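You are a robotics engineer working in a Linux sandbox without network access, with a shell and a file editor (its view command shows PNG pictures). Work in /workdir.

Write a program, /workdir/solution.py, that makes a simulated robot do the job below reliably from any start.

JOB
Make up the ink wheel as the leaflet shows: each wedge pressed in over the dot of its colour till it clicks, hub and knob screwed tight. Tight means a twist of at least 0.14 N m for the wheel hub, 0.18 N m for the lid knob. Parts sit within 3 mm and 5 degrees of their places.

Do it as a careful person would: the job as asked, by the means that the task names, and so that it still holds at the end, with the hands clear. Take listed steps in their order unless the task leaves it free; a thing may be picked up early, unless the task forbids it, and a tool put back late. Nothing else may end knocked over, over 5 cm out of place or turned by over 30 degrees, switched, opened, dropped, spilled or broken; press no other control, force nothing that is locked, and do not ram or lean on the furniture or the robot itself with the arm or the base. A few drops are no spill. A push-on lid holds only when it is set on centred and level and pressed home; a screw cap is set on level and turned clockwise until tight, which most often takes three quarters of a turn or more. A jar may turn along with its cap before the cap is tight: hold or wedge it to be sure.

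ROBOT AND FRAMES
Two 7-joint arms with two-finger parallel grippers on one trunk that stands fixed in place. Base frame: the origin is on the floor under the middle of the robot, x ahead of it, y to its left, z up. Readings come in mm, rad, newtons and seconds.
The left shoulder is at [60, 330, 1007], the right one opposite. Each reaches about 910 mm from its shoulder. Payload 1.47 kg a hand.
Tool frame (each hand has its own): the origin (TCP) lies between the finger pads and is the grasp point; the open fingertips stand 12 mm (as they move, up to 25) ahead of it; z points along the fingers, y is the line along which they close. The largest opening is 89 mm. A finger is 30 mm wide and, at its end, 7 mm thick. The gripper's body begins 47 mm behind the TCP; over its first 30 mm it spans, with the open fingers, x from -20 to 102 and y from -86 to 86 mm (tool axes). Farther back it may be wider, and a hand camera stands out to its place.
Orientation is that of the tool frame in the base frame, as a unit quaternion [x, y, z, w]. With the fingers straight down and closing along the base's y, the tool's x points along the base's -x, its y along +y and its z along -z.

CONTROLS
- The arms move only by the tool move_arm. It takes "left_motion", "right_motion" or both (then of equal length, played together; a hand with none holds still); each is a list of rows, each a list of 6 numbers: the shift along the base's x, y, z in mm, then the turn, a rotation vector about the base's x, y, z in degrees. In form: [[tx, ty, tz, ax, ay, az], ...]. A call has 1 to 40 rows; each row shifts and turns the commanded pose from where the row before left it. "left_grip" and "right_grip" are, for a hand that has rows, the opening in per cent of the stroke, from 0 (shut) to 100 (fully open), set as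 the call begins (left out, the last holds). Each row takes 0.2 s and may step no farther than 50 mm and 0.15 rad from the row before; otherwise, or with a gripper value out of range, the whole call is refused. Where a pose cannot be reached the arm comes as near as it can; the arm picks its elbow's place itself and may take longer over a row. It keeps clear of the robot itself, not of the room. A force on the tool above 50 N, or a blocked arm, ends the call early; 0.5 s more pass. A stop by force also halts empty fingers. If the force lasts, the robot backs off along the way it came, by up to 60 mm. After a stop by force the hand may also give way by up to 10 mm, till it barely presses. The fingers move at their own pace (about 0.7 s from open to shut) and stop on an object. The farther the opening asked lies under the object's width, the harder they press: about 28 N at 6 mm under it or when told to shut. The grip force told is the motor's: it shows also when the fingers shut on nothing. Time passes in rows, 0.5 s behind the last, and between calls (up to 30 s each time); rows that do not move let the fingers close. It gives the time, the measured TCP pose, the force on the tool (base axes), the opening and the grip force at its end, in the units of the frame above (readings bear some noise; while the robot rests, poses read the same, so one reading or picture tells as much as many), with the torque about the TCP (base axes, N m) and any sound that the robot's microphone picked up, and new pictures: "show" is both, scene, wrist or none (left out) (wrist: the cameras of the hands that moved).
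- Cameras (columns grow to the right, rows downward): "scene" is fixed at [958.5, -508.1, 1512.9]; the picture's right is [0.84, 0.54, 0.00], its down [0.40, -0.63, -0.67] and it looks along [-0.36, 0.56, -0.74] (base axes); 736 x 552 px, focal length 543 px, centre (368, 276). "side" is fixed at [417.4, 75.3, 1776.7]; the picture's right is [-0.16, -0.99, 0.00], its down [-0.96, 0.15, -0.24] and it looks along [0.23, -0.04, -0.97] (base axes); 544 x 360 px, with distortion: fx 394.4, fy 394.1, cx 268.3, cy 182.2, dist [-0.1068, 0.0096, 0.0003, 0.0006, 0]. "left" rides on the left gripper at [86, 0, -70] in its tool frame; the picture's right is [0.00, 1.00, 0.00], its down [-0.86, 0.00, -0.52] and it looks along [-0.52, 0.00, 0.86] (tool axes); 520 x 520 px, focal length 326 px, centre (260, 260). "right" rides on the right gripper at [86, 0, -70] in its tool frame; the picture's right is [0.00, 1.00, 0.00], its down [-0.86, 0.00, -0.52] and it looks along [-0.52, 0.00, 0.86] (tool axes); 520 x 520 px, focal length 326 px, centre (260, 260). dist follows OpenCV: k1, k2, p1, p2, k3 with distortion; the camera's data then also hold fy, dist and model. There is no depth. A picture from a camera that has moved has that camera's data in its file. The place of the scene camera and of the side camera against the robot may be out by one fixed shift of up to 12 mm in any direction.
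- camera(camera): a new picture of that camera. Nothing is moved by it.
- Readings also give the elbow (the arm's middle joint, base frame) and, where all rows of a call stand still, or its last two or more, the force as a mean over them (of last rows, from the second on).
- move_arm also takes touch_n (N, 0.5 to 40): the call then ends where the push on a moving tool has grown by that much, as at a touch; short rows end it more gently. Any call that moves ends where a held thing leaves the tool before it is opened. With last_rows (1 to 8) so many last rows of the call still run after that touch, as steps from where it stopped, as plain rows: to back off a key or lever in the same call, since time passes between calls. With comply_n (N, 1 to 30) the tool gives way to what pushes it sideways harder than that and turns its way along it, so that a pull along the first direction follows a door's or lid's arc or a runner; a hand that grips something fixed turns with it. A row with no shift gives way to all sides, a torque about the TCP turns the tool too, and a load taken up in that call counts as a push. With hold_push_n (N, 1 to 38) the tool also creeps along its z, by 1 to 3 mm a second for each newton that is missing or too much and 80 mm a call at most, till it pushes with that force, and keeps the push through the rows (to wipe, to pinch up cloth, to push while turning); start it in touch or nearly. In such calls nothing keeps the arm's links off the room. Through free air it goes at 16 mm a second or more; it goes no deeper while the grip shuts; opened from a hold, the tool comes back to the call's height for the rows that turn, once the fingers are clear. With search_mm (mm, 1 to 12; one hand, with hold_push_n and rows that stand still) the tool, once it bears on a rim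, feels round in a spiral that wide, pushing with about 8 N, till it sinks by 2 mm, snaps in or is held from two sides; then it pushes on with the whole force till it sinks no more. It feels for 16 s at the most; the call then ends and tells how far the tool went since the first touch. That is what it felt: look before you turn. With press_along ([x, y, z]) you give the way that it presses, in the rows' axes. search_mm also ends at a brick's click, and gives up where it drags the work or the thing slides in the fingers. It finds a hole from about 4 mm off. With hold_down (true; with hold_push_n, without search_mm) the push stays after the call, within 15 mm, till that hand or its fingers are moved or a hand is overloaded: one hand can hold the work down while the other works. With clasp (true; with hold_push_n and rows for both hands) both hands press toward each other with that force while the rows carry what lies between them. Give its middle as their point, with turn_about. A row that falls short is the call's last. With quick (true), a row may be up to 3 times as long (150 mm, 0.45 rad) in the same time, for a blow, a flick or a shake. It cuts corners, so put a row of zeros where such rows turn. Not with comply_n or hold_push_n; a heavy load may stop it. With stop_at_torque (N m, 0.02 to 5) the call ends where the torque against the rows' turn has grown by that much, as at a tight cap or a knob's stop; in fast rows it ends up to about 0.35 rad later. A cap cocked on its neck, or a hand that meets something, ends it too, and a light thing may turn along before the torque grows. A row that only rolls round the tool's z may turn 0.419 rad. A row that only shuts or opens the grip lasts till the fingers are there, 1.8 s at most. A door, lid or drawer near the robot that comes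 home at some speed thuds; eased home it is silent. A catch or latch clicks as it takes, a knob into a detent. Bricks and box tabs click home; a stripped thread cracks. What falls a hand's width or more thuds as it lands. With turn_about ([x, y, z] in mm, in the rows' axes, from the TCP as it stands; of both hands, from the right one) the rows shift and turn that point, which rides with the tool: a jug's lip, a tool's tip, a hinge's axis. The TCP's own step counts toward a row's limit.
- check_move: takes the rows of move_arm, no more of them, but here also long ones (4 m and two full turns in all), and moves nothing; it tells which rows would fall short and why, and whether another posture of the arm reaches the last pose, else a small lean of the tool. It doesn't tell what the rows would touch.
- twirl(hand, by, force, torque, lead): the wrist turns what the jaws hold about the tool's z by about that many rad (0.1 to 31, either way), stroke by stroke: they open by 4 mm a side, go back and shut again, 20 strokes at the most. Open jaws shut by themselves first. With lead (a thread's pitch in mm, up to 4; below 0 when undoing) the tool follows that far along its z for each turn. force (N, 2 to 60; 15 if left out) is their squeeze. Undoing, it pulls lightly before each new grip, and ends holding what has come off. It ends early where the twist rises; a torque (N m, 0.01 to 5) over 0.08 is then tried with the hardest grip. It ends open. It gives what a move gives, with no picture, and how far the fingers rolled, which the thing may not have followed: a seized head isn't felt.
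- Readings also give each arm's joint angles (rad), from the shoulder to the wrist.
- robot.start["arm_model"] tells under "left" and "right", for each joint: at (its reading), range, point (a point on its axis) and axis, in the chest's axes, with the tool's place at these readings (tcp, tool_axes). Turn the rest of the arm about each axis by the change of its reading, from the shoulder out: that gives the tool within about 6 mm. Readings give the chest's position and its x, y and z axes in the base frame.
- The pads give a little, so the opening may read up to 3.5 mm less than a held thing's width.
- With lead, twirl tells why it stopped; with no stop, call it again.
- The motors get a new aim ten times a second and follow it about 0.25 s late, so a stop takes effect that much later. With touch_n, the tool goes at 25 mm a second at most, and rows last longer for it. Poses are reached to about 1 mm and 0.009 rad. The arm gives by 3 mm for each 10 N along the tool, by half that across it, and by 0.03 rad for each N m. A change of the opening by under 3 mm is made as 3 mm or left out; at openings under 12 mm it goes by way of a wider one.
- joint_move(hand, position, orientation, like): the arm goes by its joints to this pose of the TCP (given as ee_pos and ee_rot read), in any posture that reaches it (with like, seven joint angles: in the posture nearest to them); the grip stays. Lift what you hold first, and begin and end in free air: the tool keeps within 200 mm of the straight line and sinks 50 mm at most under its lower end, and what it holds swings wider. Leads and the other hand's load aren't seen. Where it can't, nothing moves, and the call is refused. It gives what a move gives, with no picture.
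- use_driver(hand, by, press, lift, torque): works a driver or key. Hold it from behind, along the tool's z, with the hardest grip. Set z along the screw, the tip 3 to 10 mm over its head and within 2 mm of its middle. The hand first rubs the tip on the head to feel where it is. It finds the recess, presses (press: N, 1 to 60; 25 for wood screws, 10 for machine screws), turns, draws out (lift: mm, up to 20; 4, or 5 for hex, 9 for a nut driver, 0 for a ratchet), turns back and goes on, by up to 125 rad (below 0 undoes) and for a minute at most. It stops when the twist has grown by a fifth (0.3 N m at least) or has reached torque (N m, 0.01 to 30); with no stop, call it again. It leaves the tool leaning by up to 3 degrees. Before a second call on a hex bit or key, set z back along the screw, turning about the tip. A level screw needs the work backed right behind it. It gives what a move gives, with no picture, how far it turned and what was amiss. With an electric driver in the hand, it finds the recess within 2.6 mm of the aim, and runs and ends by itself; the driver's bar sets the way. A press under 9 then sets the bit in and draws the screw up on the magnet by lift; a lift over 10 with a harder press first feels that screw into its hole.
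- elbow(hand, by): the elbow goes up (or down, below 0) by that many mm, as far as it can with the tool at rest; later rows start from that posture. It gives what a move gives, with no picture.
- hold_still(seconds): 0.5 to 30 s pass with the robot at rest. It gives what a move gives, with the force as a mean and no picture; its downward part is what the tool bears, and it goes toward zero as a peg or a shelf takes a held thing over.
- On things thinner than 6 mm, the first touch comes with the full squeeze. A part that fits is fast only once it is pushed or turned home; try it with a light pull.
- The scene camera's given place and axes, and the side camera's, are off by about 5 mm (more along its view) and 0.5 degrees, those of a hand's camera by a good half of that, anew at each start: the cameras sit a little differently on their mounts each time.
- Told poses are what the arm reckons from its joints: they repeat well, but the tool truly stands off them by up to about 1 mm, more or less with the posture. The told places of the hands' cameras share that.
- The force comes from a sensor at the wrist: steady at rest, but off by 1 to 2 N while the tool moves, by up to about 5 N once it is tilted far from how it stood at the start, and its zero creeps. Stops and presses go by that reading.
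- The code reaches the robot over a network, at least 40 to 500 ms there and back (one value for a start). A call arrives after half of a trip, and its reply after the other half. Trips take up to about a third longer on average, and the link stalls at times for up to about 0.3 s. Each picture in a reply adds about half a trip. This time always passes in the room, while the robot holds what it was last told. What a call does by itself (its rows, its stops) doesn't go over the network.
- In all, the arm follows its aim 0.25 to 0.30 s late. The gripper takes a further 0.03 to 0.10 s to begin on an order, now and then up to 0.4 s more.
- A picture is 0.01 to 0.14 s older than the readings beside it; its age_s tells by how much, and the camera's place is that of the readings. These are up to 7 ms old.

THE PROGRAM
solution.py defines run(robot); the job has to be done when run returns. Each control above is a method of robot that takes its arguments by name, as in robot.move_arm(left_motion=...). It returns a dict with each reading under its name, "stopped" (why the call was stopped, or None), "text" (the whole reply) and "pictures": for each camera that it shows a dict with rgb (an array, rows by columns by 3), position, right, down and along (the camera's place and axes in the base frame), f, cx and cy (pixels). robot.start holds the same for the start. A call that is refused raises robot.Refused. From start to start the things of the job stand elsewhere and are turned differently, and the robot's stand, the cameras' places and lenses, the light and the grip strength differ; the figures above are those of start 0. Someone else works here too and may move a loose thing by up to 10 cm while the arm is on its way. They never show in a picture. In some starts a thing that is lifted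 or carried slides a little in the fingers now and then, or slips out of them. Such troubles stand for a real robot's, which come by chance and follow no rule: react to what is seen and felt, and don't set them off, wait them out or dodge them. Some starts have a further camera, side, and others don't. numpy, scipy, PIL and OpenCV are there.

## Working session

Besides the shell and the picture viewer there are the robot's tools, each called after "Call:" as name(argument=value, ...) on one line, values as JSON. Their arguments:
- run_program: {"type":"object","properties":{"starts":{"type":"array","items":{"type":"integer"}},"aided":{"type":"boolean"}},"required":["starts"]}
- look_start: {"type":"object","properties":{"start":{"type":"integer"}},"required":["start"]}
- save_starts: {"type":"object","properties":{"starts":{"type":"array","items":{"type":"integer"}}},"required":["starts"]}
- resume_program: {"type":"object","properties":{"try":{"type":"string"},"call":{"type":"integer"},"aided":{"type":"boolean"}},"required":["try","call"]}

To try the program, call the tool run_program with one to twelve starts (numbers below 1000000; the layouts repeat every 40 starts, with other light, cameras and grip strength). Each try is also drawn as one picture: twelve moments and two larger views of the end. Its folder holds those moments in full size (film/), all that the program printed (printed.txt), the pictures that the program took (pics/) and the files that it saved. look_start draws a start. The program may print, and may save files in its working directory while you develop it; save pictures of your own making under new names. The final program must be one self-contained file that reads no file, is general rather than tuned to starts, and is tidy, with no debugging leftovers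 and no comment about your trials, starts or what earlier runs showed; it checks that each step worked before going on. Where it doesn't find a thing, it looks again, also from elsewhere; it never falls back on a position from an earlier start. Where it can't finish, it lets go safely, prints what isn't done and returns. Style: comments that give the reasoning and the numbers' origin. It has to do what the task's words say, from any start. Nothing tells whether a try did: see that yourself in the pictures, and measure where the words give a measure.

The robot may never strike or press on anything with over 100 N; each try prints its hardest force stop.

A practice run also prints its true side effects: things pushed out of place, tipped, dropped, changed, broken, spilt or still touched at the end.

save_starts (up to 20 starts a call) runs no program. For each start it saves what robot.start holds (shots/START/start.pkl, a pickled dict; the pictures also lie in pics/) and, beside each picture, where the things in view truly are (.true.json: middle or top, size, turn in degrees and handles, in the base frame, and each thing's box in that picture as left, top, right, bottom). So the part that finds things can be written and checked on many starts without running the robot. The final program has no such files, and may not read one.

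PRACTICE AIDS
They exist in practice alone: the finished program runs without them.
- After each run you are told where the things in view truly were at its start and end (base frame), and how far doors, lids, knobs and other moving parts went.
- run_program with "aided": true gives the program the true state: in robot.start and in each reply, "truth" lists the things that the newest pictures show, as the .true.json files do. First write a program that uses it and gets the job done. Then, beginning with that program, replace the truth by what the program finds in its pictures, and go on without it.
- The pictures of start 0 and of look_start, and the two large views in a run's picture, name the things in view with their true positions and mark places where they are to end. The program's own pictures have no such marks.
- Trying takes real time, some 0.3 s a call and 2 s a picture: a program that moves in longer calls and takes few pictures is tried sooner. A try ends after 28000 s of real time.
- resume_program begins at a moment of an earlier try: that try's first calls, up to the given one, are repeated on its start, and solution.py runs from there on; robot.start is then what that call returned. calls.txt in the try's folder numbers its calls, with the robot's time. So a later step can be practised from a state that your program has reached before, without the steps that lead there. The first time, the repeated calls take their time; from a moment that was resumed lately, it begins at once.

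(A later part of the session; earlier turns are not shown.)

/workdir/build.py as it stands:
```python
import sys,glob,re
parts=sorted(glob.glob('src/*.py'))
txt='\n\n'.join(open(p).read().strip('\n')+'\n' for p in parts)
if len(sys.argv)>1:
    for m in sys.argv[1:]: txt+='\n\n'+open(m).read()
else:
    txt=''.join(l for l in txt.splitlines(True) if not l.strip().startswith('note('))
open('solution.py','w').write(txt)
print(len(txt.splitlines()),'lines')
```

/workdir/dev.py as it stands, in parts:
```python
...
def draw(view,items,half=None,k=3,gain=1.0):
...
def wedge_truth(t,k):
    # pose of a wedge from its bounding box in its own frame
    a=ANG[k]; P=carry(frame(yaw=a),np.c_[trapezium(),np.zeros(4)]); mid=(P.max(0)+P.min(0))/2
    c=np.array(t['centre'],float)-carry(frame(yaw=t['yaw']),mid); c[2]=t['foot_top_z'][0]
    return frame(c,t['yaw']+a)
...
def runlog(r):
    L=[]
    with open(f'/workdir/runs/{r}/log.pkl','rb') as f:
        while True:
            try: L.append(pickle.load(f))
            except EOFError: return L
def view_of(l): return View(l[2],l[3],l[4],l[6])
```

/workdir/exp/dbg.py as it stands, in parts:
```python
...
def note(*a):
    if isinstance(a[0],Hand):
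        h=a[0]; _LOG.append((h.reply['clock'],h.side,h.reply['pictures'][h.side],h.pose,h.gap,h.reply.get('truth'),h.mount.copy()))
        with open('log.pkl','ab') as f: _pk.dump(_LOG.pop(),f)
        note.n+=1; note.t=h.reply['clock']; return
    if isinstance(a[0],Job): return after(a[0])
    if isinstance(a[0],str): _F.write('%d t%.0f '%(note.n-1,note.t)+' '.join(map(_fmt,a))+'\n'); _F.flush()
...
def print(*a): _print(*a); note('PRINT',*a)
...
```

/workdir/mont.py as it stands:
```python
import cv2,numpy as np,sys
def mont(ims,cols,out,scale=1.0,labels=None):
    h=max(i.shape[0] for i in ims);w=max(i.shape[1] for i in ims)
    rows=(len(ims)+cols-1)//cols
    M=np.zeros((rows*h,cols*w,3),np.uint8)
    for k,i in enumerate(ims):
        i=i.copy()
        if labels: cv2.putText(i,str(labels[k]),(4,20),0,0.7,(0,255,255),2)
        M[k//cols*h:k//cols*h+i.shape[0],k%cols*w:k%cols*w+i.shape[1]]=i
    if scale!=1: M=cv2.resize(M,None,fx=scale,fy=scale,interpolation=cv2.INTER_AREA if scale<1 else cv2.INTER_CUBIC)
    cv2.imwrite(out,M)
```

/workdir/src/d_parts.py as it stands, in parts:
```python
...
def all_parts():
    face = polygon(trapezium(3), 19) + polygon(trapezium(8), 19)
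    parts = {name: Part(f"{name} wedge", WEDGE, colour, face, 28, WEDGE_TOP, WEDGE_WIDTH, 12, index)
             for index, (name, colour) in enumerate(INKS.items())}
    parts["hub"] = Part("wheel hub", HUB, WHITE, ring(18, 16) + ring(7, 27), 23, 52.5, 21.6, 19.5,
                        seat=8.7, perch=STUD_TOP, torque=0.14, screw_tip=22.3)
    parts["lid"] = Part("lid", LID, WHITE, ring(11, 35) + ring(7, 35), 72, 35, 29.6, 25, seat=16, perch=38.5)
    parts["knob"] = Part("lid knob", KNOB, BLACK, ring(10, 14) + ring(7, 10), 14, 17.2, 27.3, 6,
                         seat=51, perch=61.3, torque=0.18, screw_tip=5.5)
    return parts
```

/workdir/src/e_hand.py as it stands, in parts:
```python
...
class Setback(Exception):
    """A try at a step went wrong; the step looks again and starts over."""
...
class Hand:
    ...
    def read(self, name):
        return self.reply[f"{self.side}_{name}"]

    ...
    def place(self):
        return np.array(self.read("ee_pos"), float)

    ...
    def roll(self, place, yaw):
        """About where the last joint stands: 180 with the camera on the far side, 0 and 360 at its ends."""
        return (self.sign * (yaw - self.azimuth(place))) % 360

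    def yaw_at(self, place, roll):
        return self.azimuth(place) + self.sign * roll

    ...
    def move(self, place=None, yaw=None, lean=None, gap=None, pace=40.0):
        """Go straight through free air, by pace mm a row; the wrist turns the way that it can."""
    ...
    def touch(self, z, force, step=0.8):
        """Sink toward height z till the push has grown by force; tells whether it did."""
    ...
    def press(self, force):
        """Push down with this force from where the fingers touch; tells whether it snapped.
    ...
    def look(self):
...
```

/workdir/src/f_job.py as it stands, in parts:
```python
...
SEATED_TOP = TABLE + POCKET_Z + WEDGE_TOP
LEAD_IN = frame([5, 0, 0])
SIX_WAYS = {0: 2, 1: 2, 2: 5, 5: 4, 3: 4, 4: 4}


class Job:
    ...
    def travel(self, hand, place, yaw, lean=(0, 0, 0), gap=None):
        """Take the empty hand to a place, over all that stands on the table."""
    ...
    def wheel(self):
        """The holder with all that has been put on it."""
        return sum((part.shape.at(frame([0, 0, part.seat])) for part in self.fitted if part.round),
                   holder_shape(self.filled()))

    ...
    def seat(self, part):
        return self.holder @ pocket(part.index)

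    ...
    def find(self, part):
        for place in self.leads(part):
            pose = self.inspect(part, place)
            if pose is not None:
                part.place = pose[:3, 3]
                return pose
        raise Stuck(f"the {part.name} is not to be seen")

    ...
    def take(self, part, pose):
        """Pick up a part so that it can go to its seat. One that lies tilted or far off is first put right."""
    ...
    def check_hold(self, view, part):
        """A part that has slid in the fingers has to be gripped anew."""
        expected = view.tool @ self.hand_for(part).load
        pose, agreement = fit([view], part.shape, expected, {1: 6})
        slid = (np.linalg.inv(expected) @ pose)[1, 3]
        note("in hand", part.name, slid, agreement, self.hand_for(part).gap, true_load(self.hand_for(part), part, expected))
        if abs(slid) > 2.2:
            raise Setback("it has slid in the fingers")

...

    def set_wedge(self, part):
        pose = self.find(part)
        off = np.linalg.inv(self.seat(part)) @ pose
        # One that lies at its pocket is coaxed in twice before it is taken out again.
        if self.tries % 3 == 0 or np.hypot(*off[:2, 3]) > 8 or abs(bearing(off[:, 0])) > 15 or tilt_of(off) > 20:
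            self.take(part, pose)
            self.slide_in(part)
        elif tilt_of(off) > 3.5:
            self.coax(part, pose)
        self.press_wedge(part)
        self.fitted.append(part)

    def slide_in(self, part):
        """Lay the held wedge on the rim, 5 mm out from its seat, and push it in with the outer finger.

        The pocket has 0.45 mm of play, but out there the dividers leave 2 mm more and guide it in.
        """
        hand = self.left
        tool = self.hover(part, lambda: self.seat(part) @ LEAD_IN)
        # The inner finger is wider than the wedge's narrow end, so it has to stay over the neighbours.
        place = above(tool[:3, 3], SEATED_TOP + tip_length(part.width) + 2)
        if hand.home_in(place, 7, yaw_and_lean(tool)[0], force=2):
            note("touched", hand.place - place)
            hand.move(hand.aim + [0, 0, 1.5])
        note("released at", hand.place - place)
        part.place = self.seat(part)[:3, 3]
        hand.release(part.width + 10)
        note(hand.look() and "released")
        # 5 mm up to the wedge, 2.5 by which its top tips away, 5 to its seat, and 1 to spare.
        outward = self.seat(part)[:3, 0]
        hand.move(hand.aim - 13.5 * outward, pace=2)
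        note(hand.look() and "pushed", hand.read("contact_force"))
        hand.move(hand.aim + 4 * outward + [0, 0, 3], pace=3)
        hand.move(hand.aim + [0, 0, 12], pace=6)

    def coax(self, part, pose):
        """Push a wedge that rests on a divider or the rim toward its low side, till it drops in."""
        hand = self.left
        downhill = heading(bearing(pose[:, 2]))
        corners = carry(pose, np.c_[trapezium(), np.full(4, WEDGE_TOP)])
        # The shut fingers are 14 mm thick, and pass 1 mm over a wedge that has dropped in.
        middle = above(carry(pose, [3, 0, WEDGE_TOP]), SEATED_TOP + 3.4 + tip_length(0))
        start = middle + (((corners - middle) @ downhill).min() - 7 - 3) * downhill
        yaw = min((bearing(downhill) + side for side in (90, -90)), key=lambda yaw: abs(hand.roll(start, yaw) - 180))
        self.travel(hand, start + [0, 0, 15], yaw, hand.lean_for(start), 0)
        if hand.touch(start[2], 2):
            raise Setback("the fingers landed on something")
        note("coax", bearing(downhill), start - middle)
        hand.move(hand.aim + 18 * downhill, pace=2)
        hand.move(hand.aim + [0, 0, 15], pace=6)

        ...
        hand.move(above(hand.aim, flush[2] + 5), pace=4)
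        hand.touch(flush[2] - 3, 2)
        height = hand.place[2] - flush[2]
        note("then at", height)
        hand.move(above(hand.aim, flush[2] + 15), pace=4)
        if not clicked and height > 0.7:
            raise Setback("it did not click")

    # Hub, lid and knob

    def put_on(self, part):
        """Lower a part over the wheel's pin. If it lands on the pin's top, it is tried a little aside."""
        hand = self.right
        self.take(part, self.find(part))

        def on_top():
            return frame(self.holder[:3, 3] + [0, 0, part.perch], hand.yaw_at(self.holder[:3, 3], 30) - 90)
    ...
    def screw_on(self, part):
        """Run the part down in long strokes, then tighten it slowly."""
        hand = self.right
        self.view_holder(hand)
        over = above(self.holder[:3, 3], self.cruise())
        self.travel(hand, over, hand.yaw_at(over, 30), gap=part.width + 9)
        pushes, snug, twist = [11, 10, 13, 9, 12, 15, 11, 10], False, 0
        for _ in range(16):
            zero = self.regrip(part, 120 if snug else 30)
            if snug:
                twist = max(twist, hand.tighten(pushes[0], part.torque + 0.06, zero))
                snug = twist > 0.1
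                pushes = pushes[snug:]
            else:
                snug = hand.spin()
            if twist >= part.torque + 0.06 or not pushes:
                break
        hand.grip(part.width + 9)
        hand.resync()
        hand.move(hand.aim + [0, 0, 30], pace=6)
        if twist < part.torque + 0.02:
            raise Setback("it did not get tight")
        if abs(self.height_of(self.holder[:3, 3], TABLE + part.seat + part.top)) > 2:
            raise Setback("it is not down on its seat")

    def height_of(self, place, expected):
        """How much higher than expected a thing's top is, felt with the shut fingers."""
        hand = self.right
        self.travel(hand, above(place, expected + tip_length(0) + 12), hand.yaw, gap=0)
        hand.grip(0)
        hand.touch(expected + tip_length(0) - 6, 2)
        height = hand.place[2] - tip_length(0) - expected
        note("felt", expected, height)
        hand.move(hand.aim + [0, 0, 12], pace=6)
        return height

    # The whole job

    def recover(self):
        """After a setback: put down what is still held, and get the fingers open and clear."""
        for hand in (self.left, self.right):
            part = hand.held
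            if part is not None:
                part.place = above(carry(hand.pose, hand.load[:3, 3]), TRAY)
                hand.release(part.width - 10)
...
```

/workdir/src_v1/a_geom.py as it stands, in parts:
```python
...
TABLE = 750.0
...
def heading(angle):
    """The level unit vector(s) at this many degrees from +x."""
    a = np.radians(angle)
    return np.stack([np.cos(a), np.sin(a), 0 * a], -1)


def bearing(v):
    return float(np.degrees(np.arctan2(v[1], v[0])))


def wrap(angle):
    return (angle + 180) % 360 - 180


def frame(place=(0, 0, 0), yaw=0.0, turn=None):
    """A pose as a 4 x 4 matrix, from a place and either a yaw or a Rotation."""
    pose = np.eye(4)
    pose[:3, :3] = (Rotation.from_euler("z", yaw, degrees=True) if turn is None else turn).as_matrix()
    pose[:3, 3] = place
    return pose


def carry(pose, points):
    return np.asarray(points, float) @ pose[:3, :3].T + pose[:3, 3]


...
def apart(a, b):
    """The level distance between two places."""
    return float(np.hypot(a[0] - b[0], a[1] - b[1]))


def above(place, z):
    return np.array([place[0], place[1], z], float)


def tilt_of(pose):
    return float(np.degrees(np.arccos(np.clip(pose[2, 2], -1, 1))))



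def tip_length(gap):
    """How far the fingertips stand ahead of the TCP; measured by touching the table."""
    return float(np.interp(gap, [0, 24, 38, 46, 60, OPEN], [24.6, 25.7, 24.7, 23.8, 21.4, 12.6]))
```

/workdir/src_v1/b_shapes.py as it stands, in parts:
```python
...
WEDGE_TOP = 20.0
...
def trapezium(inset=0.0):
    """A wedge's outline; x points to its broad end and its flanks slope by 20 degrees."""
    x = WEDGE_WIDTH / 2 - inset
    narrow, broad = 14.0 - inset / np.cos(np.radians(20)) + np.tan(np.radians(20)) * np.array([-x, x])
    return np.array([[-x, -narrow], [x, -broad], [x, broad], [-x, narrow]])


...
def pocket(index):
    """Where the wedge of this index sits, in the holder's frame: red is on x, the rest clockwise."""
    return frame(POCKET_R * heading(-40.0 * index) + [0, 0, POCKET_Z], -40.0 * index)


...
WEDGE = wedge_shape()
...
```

Call:
run_program(starts=[1,6,24], aided=true)

```text
start 1: the program ran to its end; ended at 1453 s after 675 calls; force stops 0; side effects: none; picture: runs/022_start1/film.png
truly, at the start (base frame, mm): round pad holder middle [615.0, -38.0, 759.0], turned -96.0 degrees; ink wedge middle [551.0, 262.0, 765.0], turned -100.0 degrees; ink wedge middle [638.0, 221.0, 765.0], turned -55.0 degrees; ink wedge middle [541.0, 137.0, 765.0], turned -10.0 degrees; ink wedge middle [648.0, 341.0, 765.0], turned 20.0 degrees; ink wedge middle [626.0, 104.0, 765.0], turned 65.0 degrees; ink wedge middle [541.0, 203.0, 765.0], turned -70.0 degrees; ink wedge middle [630.0, 282.0, 765.0], turned -40.0 degrees; ink wedge middle [555.0, 328.0, 765.0], turned 5.0 degrees; ink wedge middle [619.0, 159.0, 765.0], turned 50.0 degrees; wheel lid middle [613.0, -343.0, 773.0], turned -89.0 degrees; wheel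 hub middle [656.0, -219.0, 781.0], turned -59.0 degrees; lid knob middle [582.0, -166.0, 764.0], turned 79.0 degrees; ink wedge tray middle [590.0, 230.0, 755.0], turned -95.0 degrees; lid tray middle [612.0, -308.0, 755.0], turned -89.0 degrees
truly, at the end (base frame, mm): round pad holder middle [625.0, -34.0, 759.0], turned -120.0 degrees; ink wedge middle [663.0, -55.0, 765.0], turned -120.0 degrees; ink wedge middle [641.0, -81.0, 765.0], turned -120.0 degrees; ink wedge middle [613.0, -77.0, 765.0], turned -120.0 degrees; ink wedge middle [581.0, -55.0, 765.0], turned -121.0 degrees; ink wedge middle [578.0, -30.0, 765.0], turned -120.0 degrees; ink wedge middle [599.0, 6.0, 765.0], turned -121.0 degrees; ink wedge middle [622.0, 15.0, 765.0], turned -120.0 degrees; ink wedge middle [657.0, -2.0, 765.0], turned -120.0 degrees; ink wedge middle [674.0, -24.0, 765.0], turned -120.0 degrees; wheel lid middle [626.0, -34.0, 783.0], turned -33.0 degrees; wheel hub middle [625.0, -34.0, 786.0], turned -8.0 degrees; lid knob middle [625.0, -34.0, 810.0], turned 103.0 degrees; lid tray middle [612.0, -308.0, 755.0], turned -89.0 degrees; ink wedge tray middle [590.0, 230.0, 755.0], turned -95.0 degrees; rocker blotter middle [780.0, -465.0, 778.0], turned -84.0 degrees
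yellow wedge: it slipped out of the fingers
purple wedge: it did not drop into its pocket
purple wedge: it did not drop into its pocket
The ink wheel is made up.

start 6: the program ran to its end; ended at 1667 s after 708 calls; force stops 0; side effects: none; picture: runs/022_start6/film.png
truly, at the start (base frame, mm): round pad holder middle [638.0, -8.0, 759.0], turned 85.0 degrees; ink wedge middle [568.0, 319.0, 765.0], turned -103.0 degrees; ink wedge middle [653.0, 273.0, 765.0], turned -58.0 degrees; ink wedge middle [551.0, 196.0, 765.0], turned -13.0 degrees; ink wedge middle [670.0, 393.0, 765.0], turned 17.0 degrees; ink wedge middle [634.0, 157.0, 765.0], turned 62.0 degrees; ink wedge middle [555.0, 262.0, 765.0], turned -73.0 degrees; ink wedge middle [649.0, 335.0, 765.0], turned -43.0 degrees; ink wedge middle [553.0, 398.0, 765.0], turned -80.0 degrees; ink wedge middle [631.0, 213.0, 765.0], turned 47.0 degrees; wheel lid middle [579.0, -327.0, 773.0], turned 164.0 degrees; wheel hub middle [629.0, -180.0, 781.0], turned -93.0 degrees; lid knob middle [550.0, -194.0, 764.0], turned -82.0 degrees; ink wedge tray middle [606.0, 286.0, 755.0], turned -98.0 degrees; lid tray middle [602.0, -295.0, 755.0], turned -91.0 degrees
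truly, at the end (base frame, mm): round pad holder middle [642.0, -11.0, 759.0], turned -144.0 degrees; ink wedge middle [667.0, -46.0, 765.0], turned -144.0 degrees; ink wedge middle [637.0, -61.0, 765.0], turned -143.0 degrees; ink wedge middle [613.0, -46.0, 765.0], turned -144.0 degrees; ink wedge middle [593.0, -13.0, 765.0], turned -144.0 degrees; ink wedge middle [599.0, 11.0, 765.0], turned -144.0 degrees; ink wedge middle [633.0, 36.0, 765.0], turned -144.0 degrees; ink wedge middle [658.0, 35.0, 765.0], turned -144.0 degrees; ink wedge middle [683.0, 6.0, 765.0], turned -143.0 degrees; ink wedge middle [690.0, -22.0, 765.0], turned -144.0 degrees; wheel lid middle [642.0, -11.0, 783.0], turned -116.0 degrees; wheel hub middle [642.0, -11.0, 786.0], turned -24.0 degrees; lid knob middle [642.0, -11.0, 810.0], turned -27.0 degrees; lid tray middle [602.0, -295.0, 755.0], turned -91.0 degrees; ink wedge tray middle [606.0, 286.0, 755.0], turned -98.0 degrees; rocker blotter middle [780.0, -415.0, 778.0], turned -84.0 degrees
blue wedge: it has slid in the fingers
blue wedge: it slipped out of the fingers
purple wedge: it did not drop into its pocket
purple wedge: it did not drop into its pocket
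purple wedge: it did not drop into its pocket
The ink wheel is made up.

start 24: the program ran to its end; ended at 1302 s after 631 calls; force stops 0; side effects: none; picture: runs/022_start24/film.png
truly, at the start (base frame, mm): round pad holder middle [551.0, 76.0, 759.0], turned -100.0 degrees; ink wedge middle [483.0, 404.0, 765.0], turned 9.0 degrees; ink wedge middle [611.0, 378.0, 765.0], turned -38.0 degrees; ink wedge middle [541.0, 238.0, 765.0], turned 12.0 degrees; ink wedge middle [585.0, 496.0, 765.0], turned 37.0 degrees; ink wedge middle [633.0, 262.0, 765.0], turned 82.0 degrees; ink wedge middle [522.0, 333.0, 765.0], turned -53.0 degrees; ink wedge middle [586.0, 434.0, 765.0], turned -23.0 degrees; ink wedge middle [487.0, 492.0, 765.0], turned -15.0 degrees; ink wedge middle [610.0, 314.0, 765.0], turned 67.0 degrees; wheel lid middle [555.0, -303.0, 773.0], turned 37.0 degrees; wheel hub middle [564.0, -104.0, 781.0], turned -170.0 degrees; lid knob middle [464.0, -117.0, 764.0], turned -105.0 degrees; ink wedge tray middle [562.0, 373.0, 755.0], turned -78.0 degrees; lid tray middle [537.0, -235.0, 755.0], turned -96.0 degrees; invoice middle [805.0, -175.0, 750.0], its own corners [[696.0, -107.0, 750.0], [704.0, -255.0, 750.0], [914.0, -244.0, 750.0], [906.0, -96.0, 750.0]], 100% lying open
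truly, at the end (base frame, mm): round pad holder middle [555.0, 80.0, 759.0], turned -103.0 degrees; ink wedge middle [597.0, 70.0, 765.0], turned -103.0 degrees; ink wedge middle [584.0, 39.0, 765.0], turned -103.0 degrees; ink wedge middle [555.0, 35.0, 765.0], turned -103.0 degrees; ink wedge middle [519.0, 47.0, 765.0], turned -103.0 degrees; ink wedge middle [508.0, 69.0, 765.0], turned -103.0 degrees; ink wedge middle [518.0, 110.0, 765.0], turned -104.0 degrees; ink wedge middle [537.0, 126.0, 765.0], turned -103.0 degrees; ink wedge middle [575.0, 120.0, 765.0], turned -103.0 degrees; ink wedge middle [599.0, 104.0, 765.0], turned -103.0 degrees; wheel lid middle [555.0, 80.0, 783.0], turned 124.0 degrees; wheel hub middle [555.0, 80.0, 786.0], turned -94.0 degrees; lid knob middle [555.0, 80.0, 810.0], turned -52.0 degrees; ink wedge tray middle [562.0, 373.0, 755.0], turned -78.0 degrees; lid tray middle [537.0, -235.0, 755.0], turned -96.0 degrees; rocker blotter middle [730.0, -365.0, 778.0], turned -84.0 degrees
purple wedge: it did not drop into its pocket
purple wedge: it did not drop into its pocket
The ink wheel is made up.
```

```bash
cd /workdir; for s in 1 6 24; do echo == $s; grep -h "ERR\|top at\|then at\|PRINT\|coax\|in hand\|rearrange\|lowered\|tighten\|felt\|touched" runs/022_start$s/notes.txt | sed 's/top at \([-0-9.]*\).*/top at \1/' | cut -c1-150 | awk '{$2="";print}' | paste -sd'|' | sed 's/|\([0-9]* *ERR\)/\n\1/g; s/|\([0-9]* *in hand [wl]\)/\n\1/g'; done
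```

```text
== 1
10  ERR 2.00|13  PRINT yellow wedge: it slipped out of the fingers
14  ERR 0|16  rearrange yellow wedge [539.22 134.18 755. ] (34.66541614822255, array([0.53, 0.55, 0. ])) 42.09 [ 0. 0. 12.]|19  in hand yellow wedge 0.29 0.50 37.80 true [-0.53 0.66 0.1 ] tilt 1|21  top at 1.90|21  then at 1.00
21  ERR -2.00|24  in hand orange wedge -0.25 0.50 37.80 true [ 0.16 -0.16 0.5 ] tilt 0|26  top at 1.90|26  then at 0.80
26  ERR 0|29  in hand red wedge -0.01 0.35 37.80 true [-0.29 -0.12 0.6 ] tilt 0|31  top at 1.80|31  then at 0.70
31  ERR 3.00|34  in hand blue wedge 0.60 0.25 37.80 true [ 0.42 0.28 -0. ] tilt 0|36  top at 2.10|36  then at 0.90
36  ERR -3.00|39  in hand teal wedge -0.07 0.40 37.80 true [ 0.07 -0.23 0.2 ] tilt 0|41  top at 2.00|41  then at 0.90
41  ERR 1.00|44  in hand green wedge -0.77 0.48 37.80 true [-0.56 -0.72 0.41] tilt 0|46  top at 1.90|46  then at 0.80
46  ERR -2.50|49  in hand brown wedge 0.85 0.38 37.80 true [0.81 1.04 0.7 ] tilt 1|51  top at 1.90|51  then at 0.90
51  ERR 2.50|54  in hand pink wedge 0.61 0.36 37.80 true [ 0.55 -0.02 0.4 ] tilt 0|56  top at 1.70|56  then at 0.60
56  ERR 4.00|59  in hand purple wedge 0.34 0.40 37.80 true [ 0.86 0.24 -0. ] tilt 0|61  top at 6.60|61  PRINT purple wedge: it did not drop into its pocket
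62  ERR 0|64  coax -117.74 [16.84 32.02 0. ]|64  top at 5.70|64  PRINT purple wedge: it did not drop into its pocket
65  ERR 0|70  coax 27.65 [-26.49 -13.88 0. ]|70  top at 2.00|70  then at 0.80
73  in hand wheel hub 0.05 0.63 21.80 true [-0.08 -0.11 -0.1 ] tilt 0|73  lowered wheel hub 0 0 [ 0.98 0.31 -5.7 ] 12.90|74  tighten 11 [0. 0.18 0.21] 0.00 28.10 []|74  felt 811.20 1.10
77  in hand lid -0.40 0.37 30.00 true [0.58 0.44 0.5 ] tilt 0|77  lowered lid 0 0 [ 0.12 0.5 -22.5 ] 16.00
80  in hand lid knob -0.34 0.37 28.10 true [ 0.79 0.59 -0.51] tilt 0|80  lowered lid knob 0 0 [0.56 0.11 0.3 ] 61.60|80  lowered lid knob 0.90 0 [0.76 0.21 0.6 ] 61.90|80  lowered lid knob 0.90 60 [0.56 0.51 0.4 ] 61.70|80  lowered lid knob 0.90 120 [ 0.06 0.71 -6.2 ] 55.10|81  tighten 11 [0. 0.02 0.11 0.12 0.15 0.16 0.2 0.19 0.19 0.22 0.2 0.21 0.22 0.23 0.23 0.22] -1.50 27.40 []|81  tighten 10 [0. 0.15 0.14 0.04 0.09 0.19 0.2 0.22 0.23 0.21 0.2 ] -2.10 27.70 []|81  tighten 13 [0. 0.25] -0.20 27.80 []|81  felt 818.20 0.70|81  PRINT The ink wheel is made up.
== 6
10  ERR 2.00|13  in hand yellow wedge -0.17 0.54 38.00 true [-0.84 -0.58 0. ] tilt 0|15  top at 1.80|15  then at 0.60
15  ERR -2.00|18  in hand orange wedge 0.48 0.61 38.00 true [-0.26 0.37 0.7 ] tilt 0|20  top at 2.10|20  then at 0.90
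20  ERR 0|23  in hand red wedge -0.20 0.43 38.00 true [-0. 0.35 0.5 ] tilt 0|25  top at 1.90|25  then at 0.70
27  ERR 3.00|30  in hand blue wedge -3.27 0.30 36.80 true [-0.35 0.12 -5.4 ] tilt 4|30  PRINT blue wedge: it has slid in the fingers|30  PRINT blue wedge: it slipped out of the fingers
31  ERR 0|33  rearrange blue wedge [558.47 256.45 755. ] (-128.53189518916875, array([0.17, 1.12, 0. ])) 76.03 [ 0. 0. 12.]|36  in hand blue wedge -0.01 0.49 38.00 true [-0.47 0.78 -0.1 ] tilt 0|38  top at 2.00|38  then at 0.70
38  ERR -3.00|41  in hand teal wedge 0.26 0.51 38.00 true [0.29 0.11 0.2 ] tilt 0|43  top at 1.80|43  then at 0.80
43  ERR 1.00|46  in hand green wedge 0.17 0.39 38.00 true [ 0.15 0.07 -0.2 ] tilt 1|48  top at 2.00|48  then at 0.70
48  ERR -2.50|51  in hand brown wedge 0.23 0.43 38.00 true [-0.15 0.17 -0. ] tilt 0|53  top at 1.80|53  then at 0.70
53  ERR 2.50|56  in hand pink wedge -0.04 0.54 38.00 true [ 0.23 -0.18 0.3 ] tilt 0|58  top at 1.80|58  then at 0.40
58  ERR 4.00|61  in hand purple wedge 0.17 0.48 38.00 true [ 0.07 -0.39 0. ] tilt 0|63  top at 6.30|63  PRINT purple wedge: it did not drop into its pocket
64  ERR 0|66  top at 6.40|66  PRINT purple wedge: it did not drop into its pocket
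67  ERR 0|69  coax -111.63 [10.19 25.71 0. ]|69  top at 6.20|69  PRINT purple wedge: it did not drop into its pocket
70  ERR 0|72  rearrange purple wedge [655.47 336.96 755. ] (164.0422612312215, array([ -7.71, -19.17, -0. ])) 139.62 [ 0. 0. 14.]|75  in hand purple wedge -0.09 0.45 38.00 true [ 0.31 0.24 -0.1 ] tilt 0|77  top at 1.60|77  then at 0.90
80  in hand wheel hub 0.16 0.64 22.00 true [-0.75 0.83 -0.5 ] tilt 0|80  lowered wheel hub 0 0 [-0.05 -0.69 -5.7 ] 12.90|81  tighten 11 [0. 0.16 0.18 0.2 0.2 0.19 0.19 0.23] -0.70 28.10 []|81  felt 811.20 -0.10
84  in hand lid -0.67 0.39 29.30 true [-1.08 -0.52 0.1 ] tilt 0|84  lowered lid 0 0 [ 0.7 0.29 -22.8 ] 15.70
87  in hand lid knob -0.31 0.51 27.50 true [-0.79 0.39 -0.1 ] tilt 1|87  lowered lid knob 0 0 [-0.1 -0.57 -6.3 ] 55.00|88  tighten 11 [0. 0.1 0.14 0.14 0.18 0.19 0.19 0.12 0.12 0.05 0.17] -2.30 28.50 []|88  tighten 10 [0. 0.2 0.2 0.23 0.25] -0.20 28.20 []|88  felt 818.20 -0.60|88  PRINT The ink wheel is made up.
== 24
10  ERR 2.00|13  in hand yellow wedge 0.13 0.54 38.00 true [0.33 0.76 0.1 ] tilt 0|15  top at 1.00|15  then at -0.20
15  ERR -2.00|18  in hand orange wedge 0.31 0.63 38.00 true [0.64 0.88 0.4 ] tilt 1|20  top at 1.00|20  then at 0.20
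20  ERR 0|25  in hand red wedge -0.13 0.31 38.40 true [ 0.65 -0.77 0.7 ] tilt 0|27  top at 0.80|27  then at -0.20
27  ERR 3.00|30  in hand blue wedge -0.52 0.35 38.00 true [-0.63 -0.64 0.3 ] tilt 0|32  top at 1.10|32  then at 0.10
32  ERR -3.00|35  in hand teal wedge 0.32 0.47 38.00 true [-0.22 0.98 0.1 ] tilt 1|37  top at 1.20|37  then at -0.20
37  ERR 1.00|40  in hand green wedge -0.05 0.59 38.00 true [-0.05 1.41 0.5 ] tilt 0|42  top at 1.10|42  then at -0.10
42  ERR -2.50|45  in hand brown wedge 0.43 0.48 38.00 true [ 0.58 -0.99 0.8 ] tilt 1|47  top at 0.80|47  then at -0.20
47  ERR 2.50|51  in hand pink wedge 0.15 0.49 38.00 true [-0.16 -0.8 -0.1 ] tilt 0|53  top at 1.20|53  then at -0.20
53  ERR 4.00|56  in hand purple wedge 0.23 0.43 38.00 true [-0.79 -0.01 0.2 ] tilt 0|58  top at 5.70|58  PRINT purple wedge: it did not drop into its pocket
59  ERR 0|61  top at 5.10|61  PRINT purple wedge: it did not drop into its pocket
62  ERR 0|64  coax 118.11 [ 15.37 -28.77 0. ]|64  top at 1.00|64  then at -0.10
67  in hand wheel hub -0.28 0.67 21.70 true [ 0.62 -0.05 -0.5 ] tilt 0|67  lowered wheel hub 0 0 [ 0.08 -0.33 -5.7 ] 12.90|68  tighten 11 [0. 0.19 0.18 0.15 0.22] -0.50 27.50 []|68  felt 811.20 0.80
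71  in hand lid -0.62 0.30 30.00 true [0.31 0.18 0.2 ] tilt 0|71  lowered lid 0 0 [ 0.04 0.77 -22.3 ] 16.20
75  in hand lid knob -1.20 0.48 27.40 true [ 0.18 0.38 -0.9 ] tilt 0|75  lowered lid knob 0 0 [-0.56 -0.05 -6.1 ] 55.20|76  tighten 11 [0. 0.09 0.13 0.14 0.15 0.17 0.21 0.21 0.14 0.19 0.12 0.11] -2.20 27.70 []|76  tighten 10 [0. 0.14 0.07 0.16 0.21 0.22 0.24] -1.60 27.30 []|76  felt 818.20 0.30|76  PRINT The ink wheel is made up.
```

```bash
cd /workdir && for s in 1 6 24; do grep -h "inspect purple\|lead purple" runs/022_start$s/notes.txt | cut -c1-150; done; cat > a5.py <<'E'
exec(open('dev.py').read())
np.set_printoptions(suppress=True,precision=1,linewidth=200)
rows=[]
for r,idx in (('022_start1',(60,61,63,64,66,67,69,70)),('022_start6',(62,63,65,66,68,69,71,72)),('022_start24',(57,58,60,61,63,64,64,64))):
    L=runlog(r); row=[]
    for j in idx:
        t=[t for t in L[j][5] if t['name']=='round pad holder'][0]; P=frame(above(t['centre'],750),t['yaw']+90)@pocket(6)
        w=min([t for t in L[j][5] if t['name']=='ink wedge'],key=lambda t:apart(t['centre'],P[:3,3]))
        print(r,j,'tilt',w['tilt'],w['foot_top_z'],'dyaw',wrap(w['yaw']-t['yaw']),carry(np.linalg.inv(P),wedge_truth(w,6)[:3,3]))
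        row.append(draw(view_of(L[j]),[(WEDGE,P)],60,2,2.0))
    rows.append(np.hstack(row))
cv2.imwrite('v/miss.png',np.vstack(rows))
E
python3 a5.py
```

```text
58 t742 inspect purple wedge 0.62 [636.98 284.28 754.24 169.91] 0.79 0.62 0.62
64 t801 inspect purple wedge 0.39 [601.65  -1.77 758.29 114.8 ] 6.27 0.40 0.37
67 t837 inspect purple wedge 0.35 [603.32  -9.07 757.32 113.83] 7.97 0.31 0.21
68 t843 lead purple wedge 0.37 [600.64  -3.07 761.99 114.17]
70 t855 inspect purple wedge 0.43 [598.2   -0.07 761.96 114.4 ] 4.42 0.41 0.41
60 t845 inspect purple wedge 0.71 [655.62 336.9  754.72 166.56] 0.80 0.67 0.67
66 t913 inspect purple wedge 0.46 [655.53  32.67 765.81  74.19] 3.00 0.51 0.51
69 t945 inspect purple wedge 0.51 [654.96  32.49 762.74  73.26] 4.84 0.44 0.44
72 t988 inspect purple wedge 0.63 [651.15  19.28 755.44  73.66] 2.17 0.54 0.51
74 t1034 inspect purple wedge 0.73 [652.13 339.73 754.23  59.1 ] 0.96 0.68 0.68
55 t661 inspect purple wedge 0.69 [ 590.18  438.04  754.71 -172.89] 0.44 0.69 0.69
61 t719 inspect purple wedge 0.53 [540.65 111.86 760.63 110.61] 2.93 0.42 0.42
64 t748 inspect purple wedge 0.56 [540.43 111.47 760.7  111.39] 4.00 0.41 0.41
022_start1 60 tilt 4 [761.0, 785.0] dyaw 0.0 [4.4 3.4 6.4]
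022_start1 61 tilt 10 [754.0, 785.0] dyaw 2.0 [-3.4  0.2 -0.6]
022_start1 63 tilt 10 [754.0, 785.0] dyaw 2.0 [-2.5 -0.2 -0.6]
022_start1 64 tilt 10 [754.0, 785.0] dyaw 2.0 [-2.5 -0.2 -0.6]
022_start1 66 tilt 10 [754.0, 785.0] dyaw 1.0 [-2.5 -0.1 -0.6]
022_start1 67 tilt 10 [754.0, 785.0] dyaw 1.0 [-2.5 -0.1 -0.6]
022_start1 69 tilt 10 [754.0, 785.0] dyaw 1.0 [-2.5 -0.1 -0.6]
022_start1 70 tilt 10 [754.0, 785.0] dyaw 1.0 [-2.5 -0.1 -0.6]
022_start6 62 tilt 4 [761.0, 785.0] dyaw 0.0 [4.2 4.4 6.4]
022_start6 63 tilt 10 [754.0, 785.0] dyaw 2.0 [-3.   0.7 -0.6]
022_start6 65 tilt 10 [754.0, 785.0] dyaw 2.0 [-2.   1.  -0.6]
022_start6 66 tilt 10 [754.0, 785.0] dyaw 2.0 [-2.   1.  -0.6]
022_start6 68 tilt 10 [754.0, 785.0] dyaw 3.0 [-1.7 -0.  -0.6]
022_start6 69 tilt 10 [754.0, 785.0] dyaw 3.0 [-1.7 -0.  -0.6]
022_start6 71 tilt 10 [754.0, 785.0] dyaw 1.0 [-3.9 -0.3 -0.6]
022_start6 72 tilt 10 [754.0, 785.0] dyaw 1.0 [-3.9 -0.3 -0.6]
022_start24 57 tilt 4 [761.0, 785.0] dyaw 0.0 [4.7 3.6 6.4]
022_start24 58 tilt 10 [754.0, 785.0] dyaw 1.0 [-3.  -0.1 -0.6]
022_start24 60 tilt 10 [754.0, 785.0] dyaw 1.0 [-2.6  0.9 -0.6]
022_start24 61 tilt 10 [754.0, 785.0] dyaw 1.0 [-2.6  0.9 -0.6]
022_start24 63 tilt 10 [754.0, 785.0] dyaw 1.0 [-2.6  0.9 -0.6]
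022_start24 64 tilt 10 [754.0, 785.0] dyaw 1.0 [-2.6  0.9 -0.6]
022_start24 64 tilt 10 [754.0, 785.0] dyaw 1.0 [-2.6  0.9 -0.6]
022_start24 64 tilt 10 [754.0, 785.0] dyaw 1.0 [-2.6  0.9 -0.6]
```

View /workdir/v/miss.png

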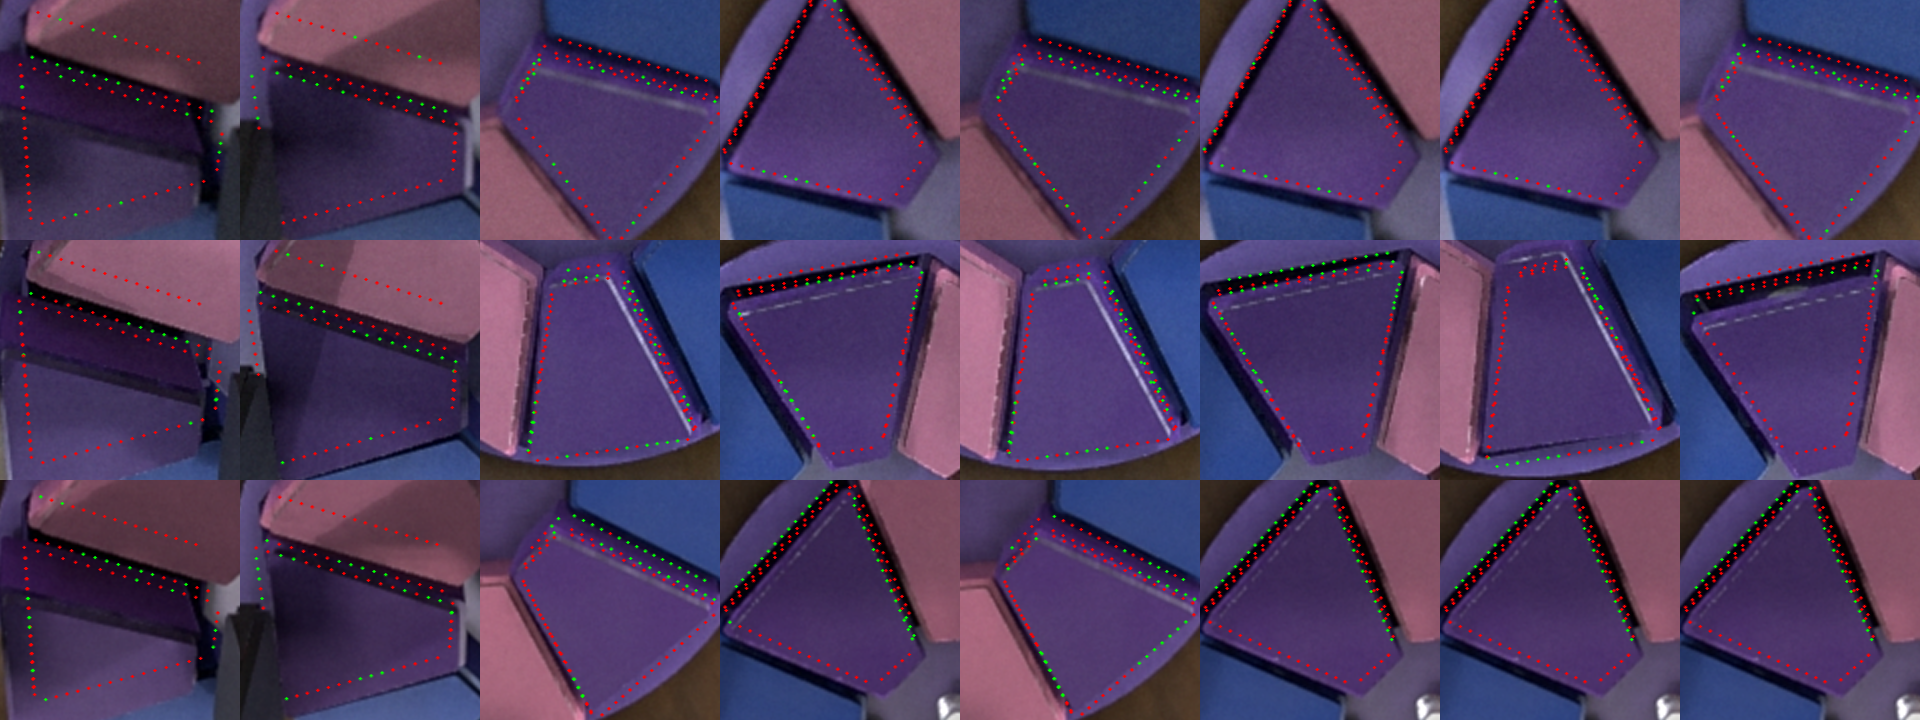

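```bash
cd /workdir && sed -n 24,40p runs/022_start1/notes.txt | cut -c1-200; grep -n "left the" -B6 -A3 runs/022_start1/calls.txt | cut -c1-260 | head -30; grep -n "blue" runs/022_start6/notes.txt | cut -c1-200;  grep -n "left the" -B6 -A3 runs/022_start6/calls.txt | cut -c1-260 | head -30; head -5 runs/022_start6/calls.txt | cut -c1-300; ls runs/022_start6
```

```text
11 t93 lead yellow wedge 0.34 [537.43 136.59 749.91  -0.07]
11 t93 jump left [ 400.  400. 1000.] [-0.5 -0.4 -0.5] [-0.206, -0.438, 0.003, 2.37, 0.0, 1.213, 0.003] []
11 t93 jump left [558.88  75.31 930.  ] [0.42 0.49 0.8 ] [0.459, 0.328, 0.016, 1.724, -0.01, 1.087, 0.005] []
13 t112 inspect yellow wedge 0.66 [539.55 134.19 754.83  -0.09] 1.14 0.54 0.54
13 t112 off [ 0.18 -0.78 -0.8 ]
13 t112 pinch yellow wedge 37.80 [-0.38 -0.22  0.9   0.11]
13 t112 PRINT yellow wedge: it slipped out of the fingers
14 t141 holder [614.9  -37.71 750.06  -6.34] 0.73 7
14 t141 ERR 0
16 t153 inspect yellow wedge 0.36 [589.16  -6.1  760.51 -55.34] 0.76 0.66 0.66
16 t153 rearrange yellow wedge [539.22 134.18 755.  ] (34.66541614822255, array([0.53, 0.55, 0.  ])) 42.09 [ 0.  0. 12.]
16 t153 off [-0.21 -0.87 -0.3 ]
16 t153 pinch yellow wedge 37.80 [ 0.41 -0.41  0.4  -0.36]
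18 t200 inspect yellow wedge 0.66 [539.91 132.55 755.82 160.54] 3.12 0.60 0.60
18 t200 off [ 0.07 -2.04  0.5 ]
18 t200 off [-0.43 -0.64  0.2 ]
18 t200 pinch yellow wedge 37.80 [-0.21 -0.1   0.   -0.36]
71:29 t382 inspect blue wedge 0.72 [558.69 256.38 754.18 176.57] 1.28 0.76 0.76
73:29 t382 pinch blue wedge 38.00 [ 0.04 -0.18 -0.1   0.2 ]
74:30 t406 in hand blue wedge -3.27 0.30 36.80 true [-0.35  0.12 -5.4 ] tilt 4
75:30 t406 PRINT blue wedge: it has slid in the fingers
76:30 t406 PRINT blue wedge: it slipped out of the fingers
79:33 t428 inspect blue wedge 0.45 [618.37  38.95 759.34 141.46] 1.13 0.47 0.46
80:33 t428 rearrange blue wedge [558.47 256.45 755.  ] (-128.53189518916875, array([0.17, 1.12, 0.  ])) 76.03 [ 0.  0. 12.]
82:33 t428 pinch blue wedge 39.70 [-0.06 -0.16  1.13  0.03]
83:35 t470 inspect blue wedge 0.66 [555.98 257.38 755.16 168.87] 0.45 0.69 0.69
85:35 t470 pinch blue wedge 38.00 [-0.56 -0.14 -0.1   0.14]
86:36 t495 in hand blue wedge -0.01 0.49 38.00 true [-0.47  0.78 -0.1 ] tilt 0
1 1.0 s move_arm
2 6.6 s move_arm
3 12.5 s move_arm
4 13.6 s move_arm
5 19.1 s move_arm
calls.txt
film
film.png
log.pkl
notes.txt
pics
printed.txt
solution.py
```

```bash
cd /workdir
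python3 - <<'E'
p='/workdir/src/f_job.py'; s=open(p).read()
a=s.index("    def set_wedge(self, part):"); b=s.index("    def slide_in(self, part):")
s=s[:a]+'''    def set_wedge(self, part):
        pose = self.find(part)
        off = np.linalg.inv(self.seat(part)) @ pose
        at_pocket = np.hypot(*off[:2, 3]) < 9 and abs(bearing(off[:, 0])) < 15 and tilt_of(off) < 20
        # One that rests on the edge of its pocket is coaxed twice before it is taken out again.
        if not at_pocket or self.proud(part) > MISSED:
            if at_pocket and self.tries % 3:
                self.coax(part)
            else:
                self.take(part, pose)
                self.slide_in(part)
        self.press_wedge(part)
        self.fitted.append(part)

'''+s[b:]
s=s.replace('''        note(hand.look() and "released")
''','').replace('''        note(hand.look() and "pushed", hand.read("contact_force"))
''','')
s=s.replace("hand.move(hand.aim - 13.5 * outward, pace=2)","hand.move(hand.aim - 13 * outward, pace=2)").replace("5 to its seat, and 1 to spare","5 to its seat, and 0.5 to spare")
a=s.index("    def coax(self, part, pose):"); b=s.index("    # Hub, lid and knob")
s=s[:a]+'''    def feel(self, hand, place, yaw):
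        """How far above a place the shut fingertips meet something; they stay in touch."""
        tool = place + [0, 0, tip_length(0)]
        if apart(hand.aim, tool) > 45:
            self.travel(hand, tool + [0, 0, 15], yaw, gap=0)
        hand.move(above(hand.aim, tool[2] + 15), gap=0, pace=6)
        hand.move(tool + [0, 0, 15], yaw)
        hand.touch(tool[2] - 4, 2)
        note("felt", place, hand.place[2] - tool[2])
        return hand.place[2] - tool[2]

    def across(self, hand, place, direction):
        """The yaw that lays the fingers' broad side across a direction."""
        return min((direction + side for side in (90, -90)), key=lambda yaw: abs(hand.roll(place, yaw) - 180))

    def proud(self, part):
        """How far a wedge stands over the height of one that is pressed home."""
        hand, top = self.left, carry(self.seat(part), [4, 0, WEDGE_TOP])
        return self.feel(hand, top, hand.yaw if apart(hand.aim, top) < 45 else hand.yaw_at(top, 180))

    def coax(self, part):
        """Feel which side of a wedge rests high, and push that side toward the pocket's middle."""
        hand, corners = self.left, carry(self.seat(part), np.c_[trapezium(), np.full(4, WEDGE_TOP)])
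        sides = []
        for a, b in zip(corners, np.roll(corners, -1, 0)):
            edge, outward = (a + b) / 2, bearing(b - a) - 90
            yaw = self.across(hand, edge, outward)
            sides.append((self.feel(hand, edge + 2 * heading(outward), yaw), outward, yaw, edge))
        _, outward, yaw, edge = max(sides, key=lambda side: side[0])
        note("coax", outward - bearing(self.seat(part)[:, 0]))
        # The shut fingers are 14 mm thick. They pass just over a wedge that has dropped in,
        # and go 5 mm past the edge, since the high side's top leans inward by that much.
        self.feel(hand, edge + [0, 0, 6.5] + 16 * heading(outward), yaw)
        hand.move(hand.aim - 14 * heading(outward), pace=2)

    def press_wedge(self, part):
        hand = self.left
        before = self.proud(part)
        if not -2.5 < before < MISSED:
            raise Setback("it did not drop into its pocket")
        clicked = hand.press(22) or hand.press(12)
        note("press", clicked, hand.read("contact_force"))
        # To the touch it sinks by 1.1 mm as it clicks.
        clicked = clicked or before - self.proud(part) > 0.7
        hand.move(hand.aim + [0, 0, 18], pace=4)
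        if not clicked:
            raise Setback("it did not click")

'''+s[b:]
s=s.replace("LEAD_IN = frame([5, 0, 0])\n","LEAD_IN = frame([5, 0, 0])\nMISSED = 3.7  # an unpressed wedge feels 1 to 2 mm proud, one on a divider 5 or more\n")
a=s.index("    def height_of(self"); b=s.index("    # The whole job")
s=s[:a]+s[b:]
s=s.replace('''        if abs(self.height_of(self.holder[:3, 3], TABLE + part.seat + part.top)) > 2:
            raise Setback("it is not down on its seat")
''','''        height = self.feel(hand, self.holder[:3, 3] + [0, 0, part.seat + part.top], hand.yaw)
        hand.move(hand.aim + [0, 0, 15], pace=6)
        if abs(height) > 2.2:
            raise Setback("it is not down on its seat")
''')
s=s.replace('''        if abs(slid) > 2.2:
''','''        # A wedge that has sunk in the fingers still goes in, and that is its shortest way down.
        if abs(slid) > (2.2 if part.round else 5):
''')
open(p,'w').write(s)
p='/workdir/src/d_parts.py'; s=open(p).read()
s=s.replace("21.6, 19.5,","21.6, 18.8,").replace("29.6, 25,","29.6, 24.5,").replace("27.3, 6,","27.3, 4,")
open(p,'w').write(s)
E
python3 build.py exp/dbg.py && python3 -c "import solution" && rm -f notes.txt
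```

```text
1353 lines
```

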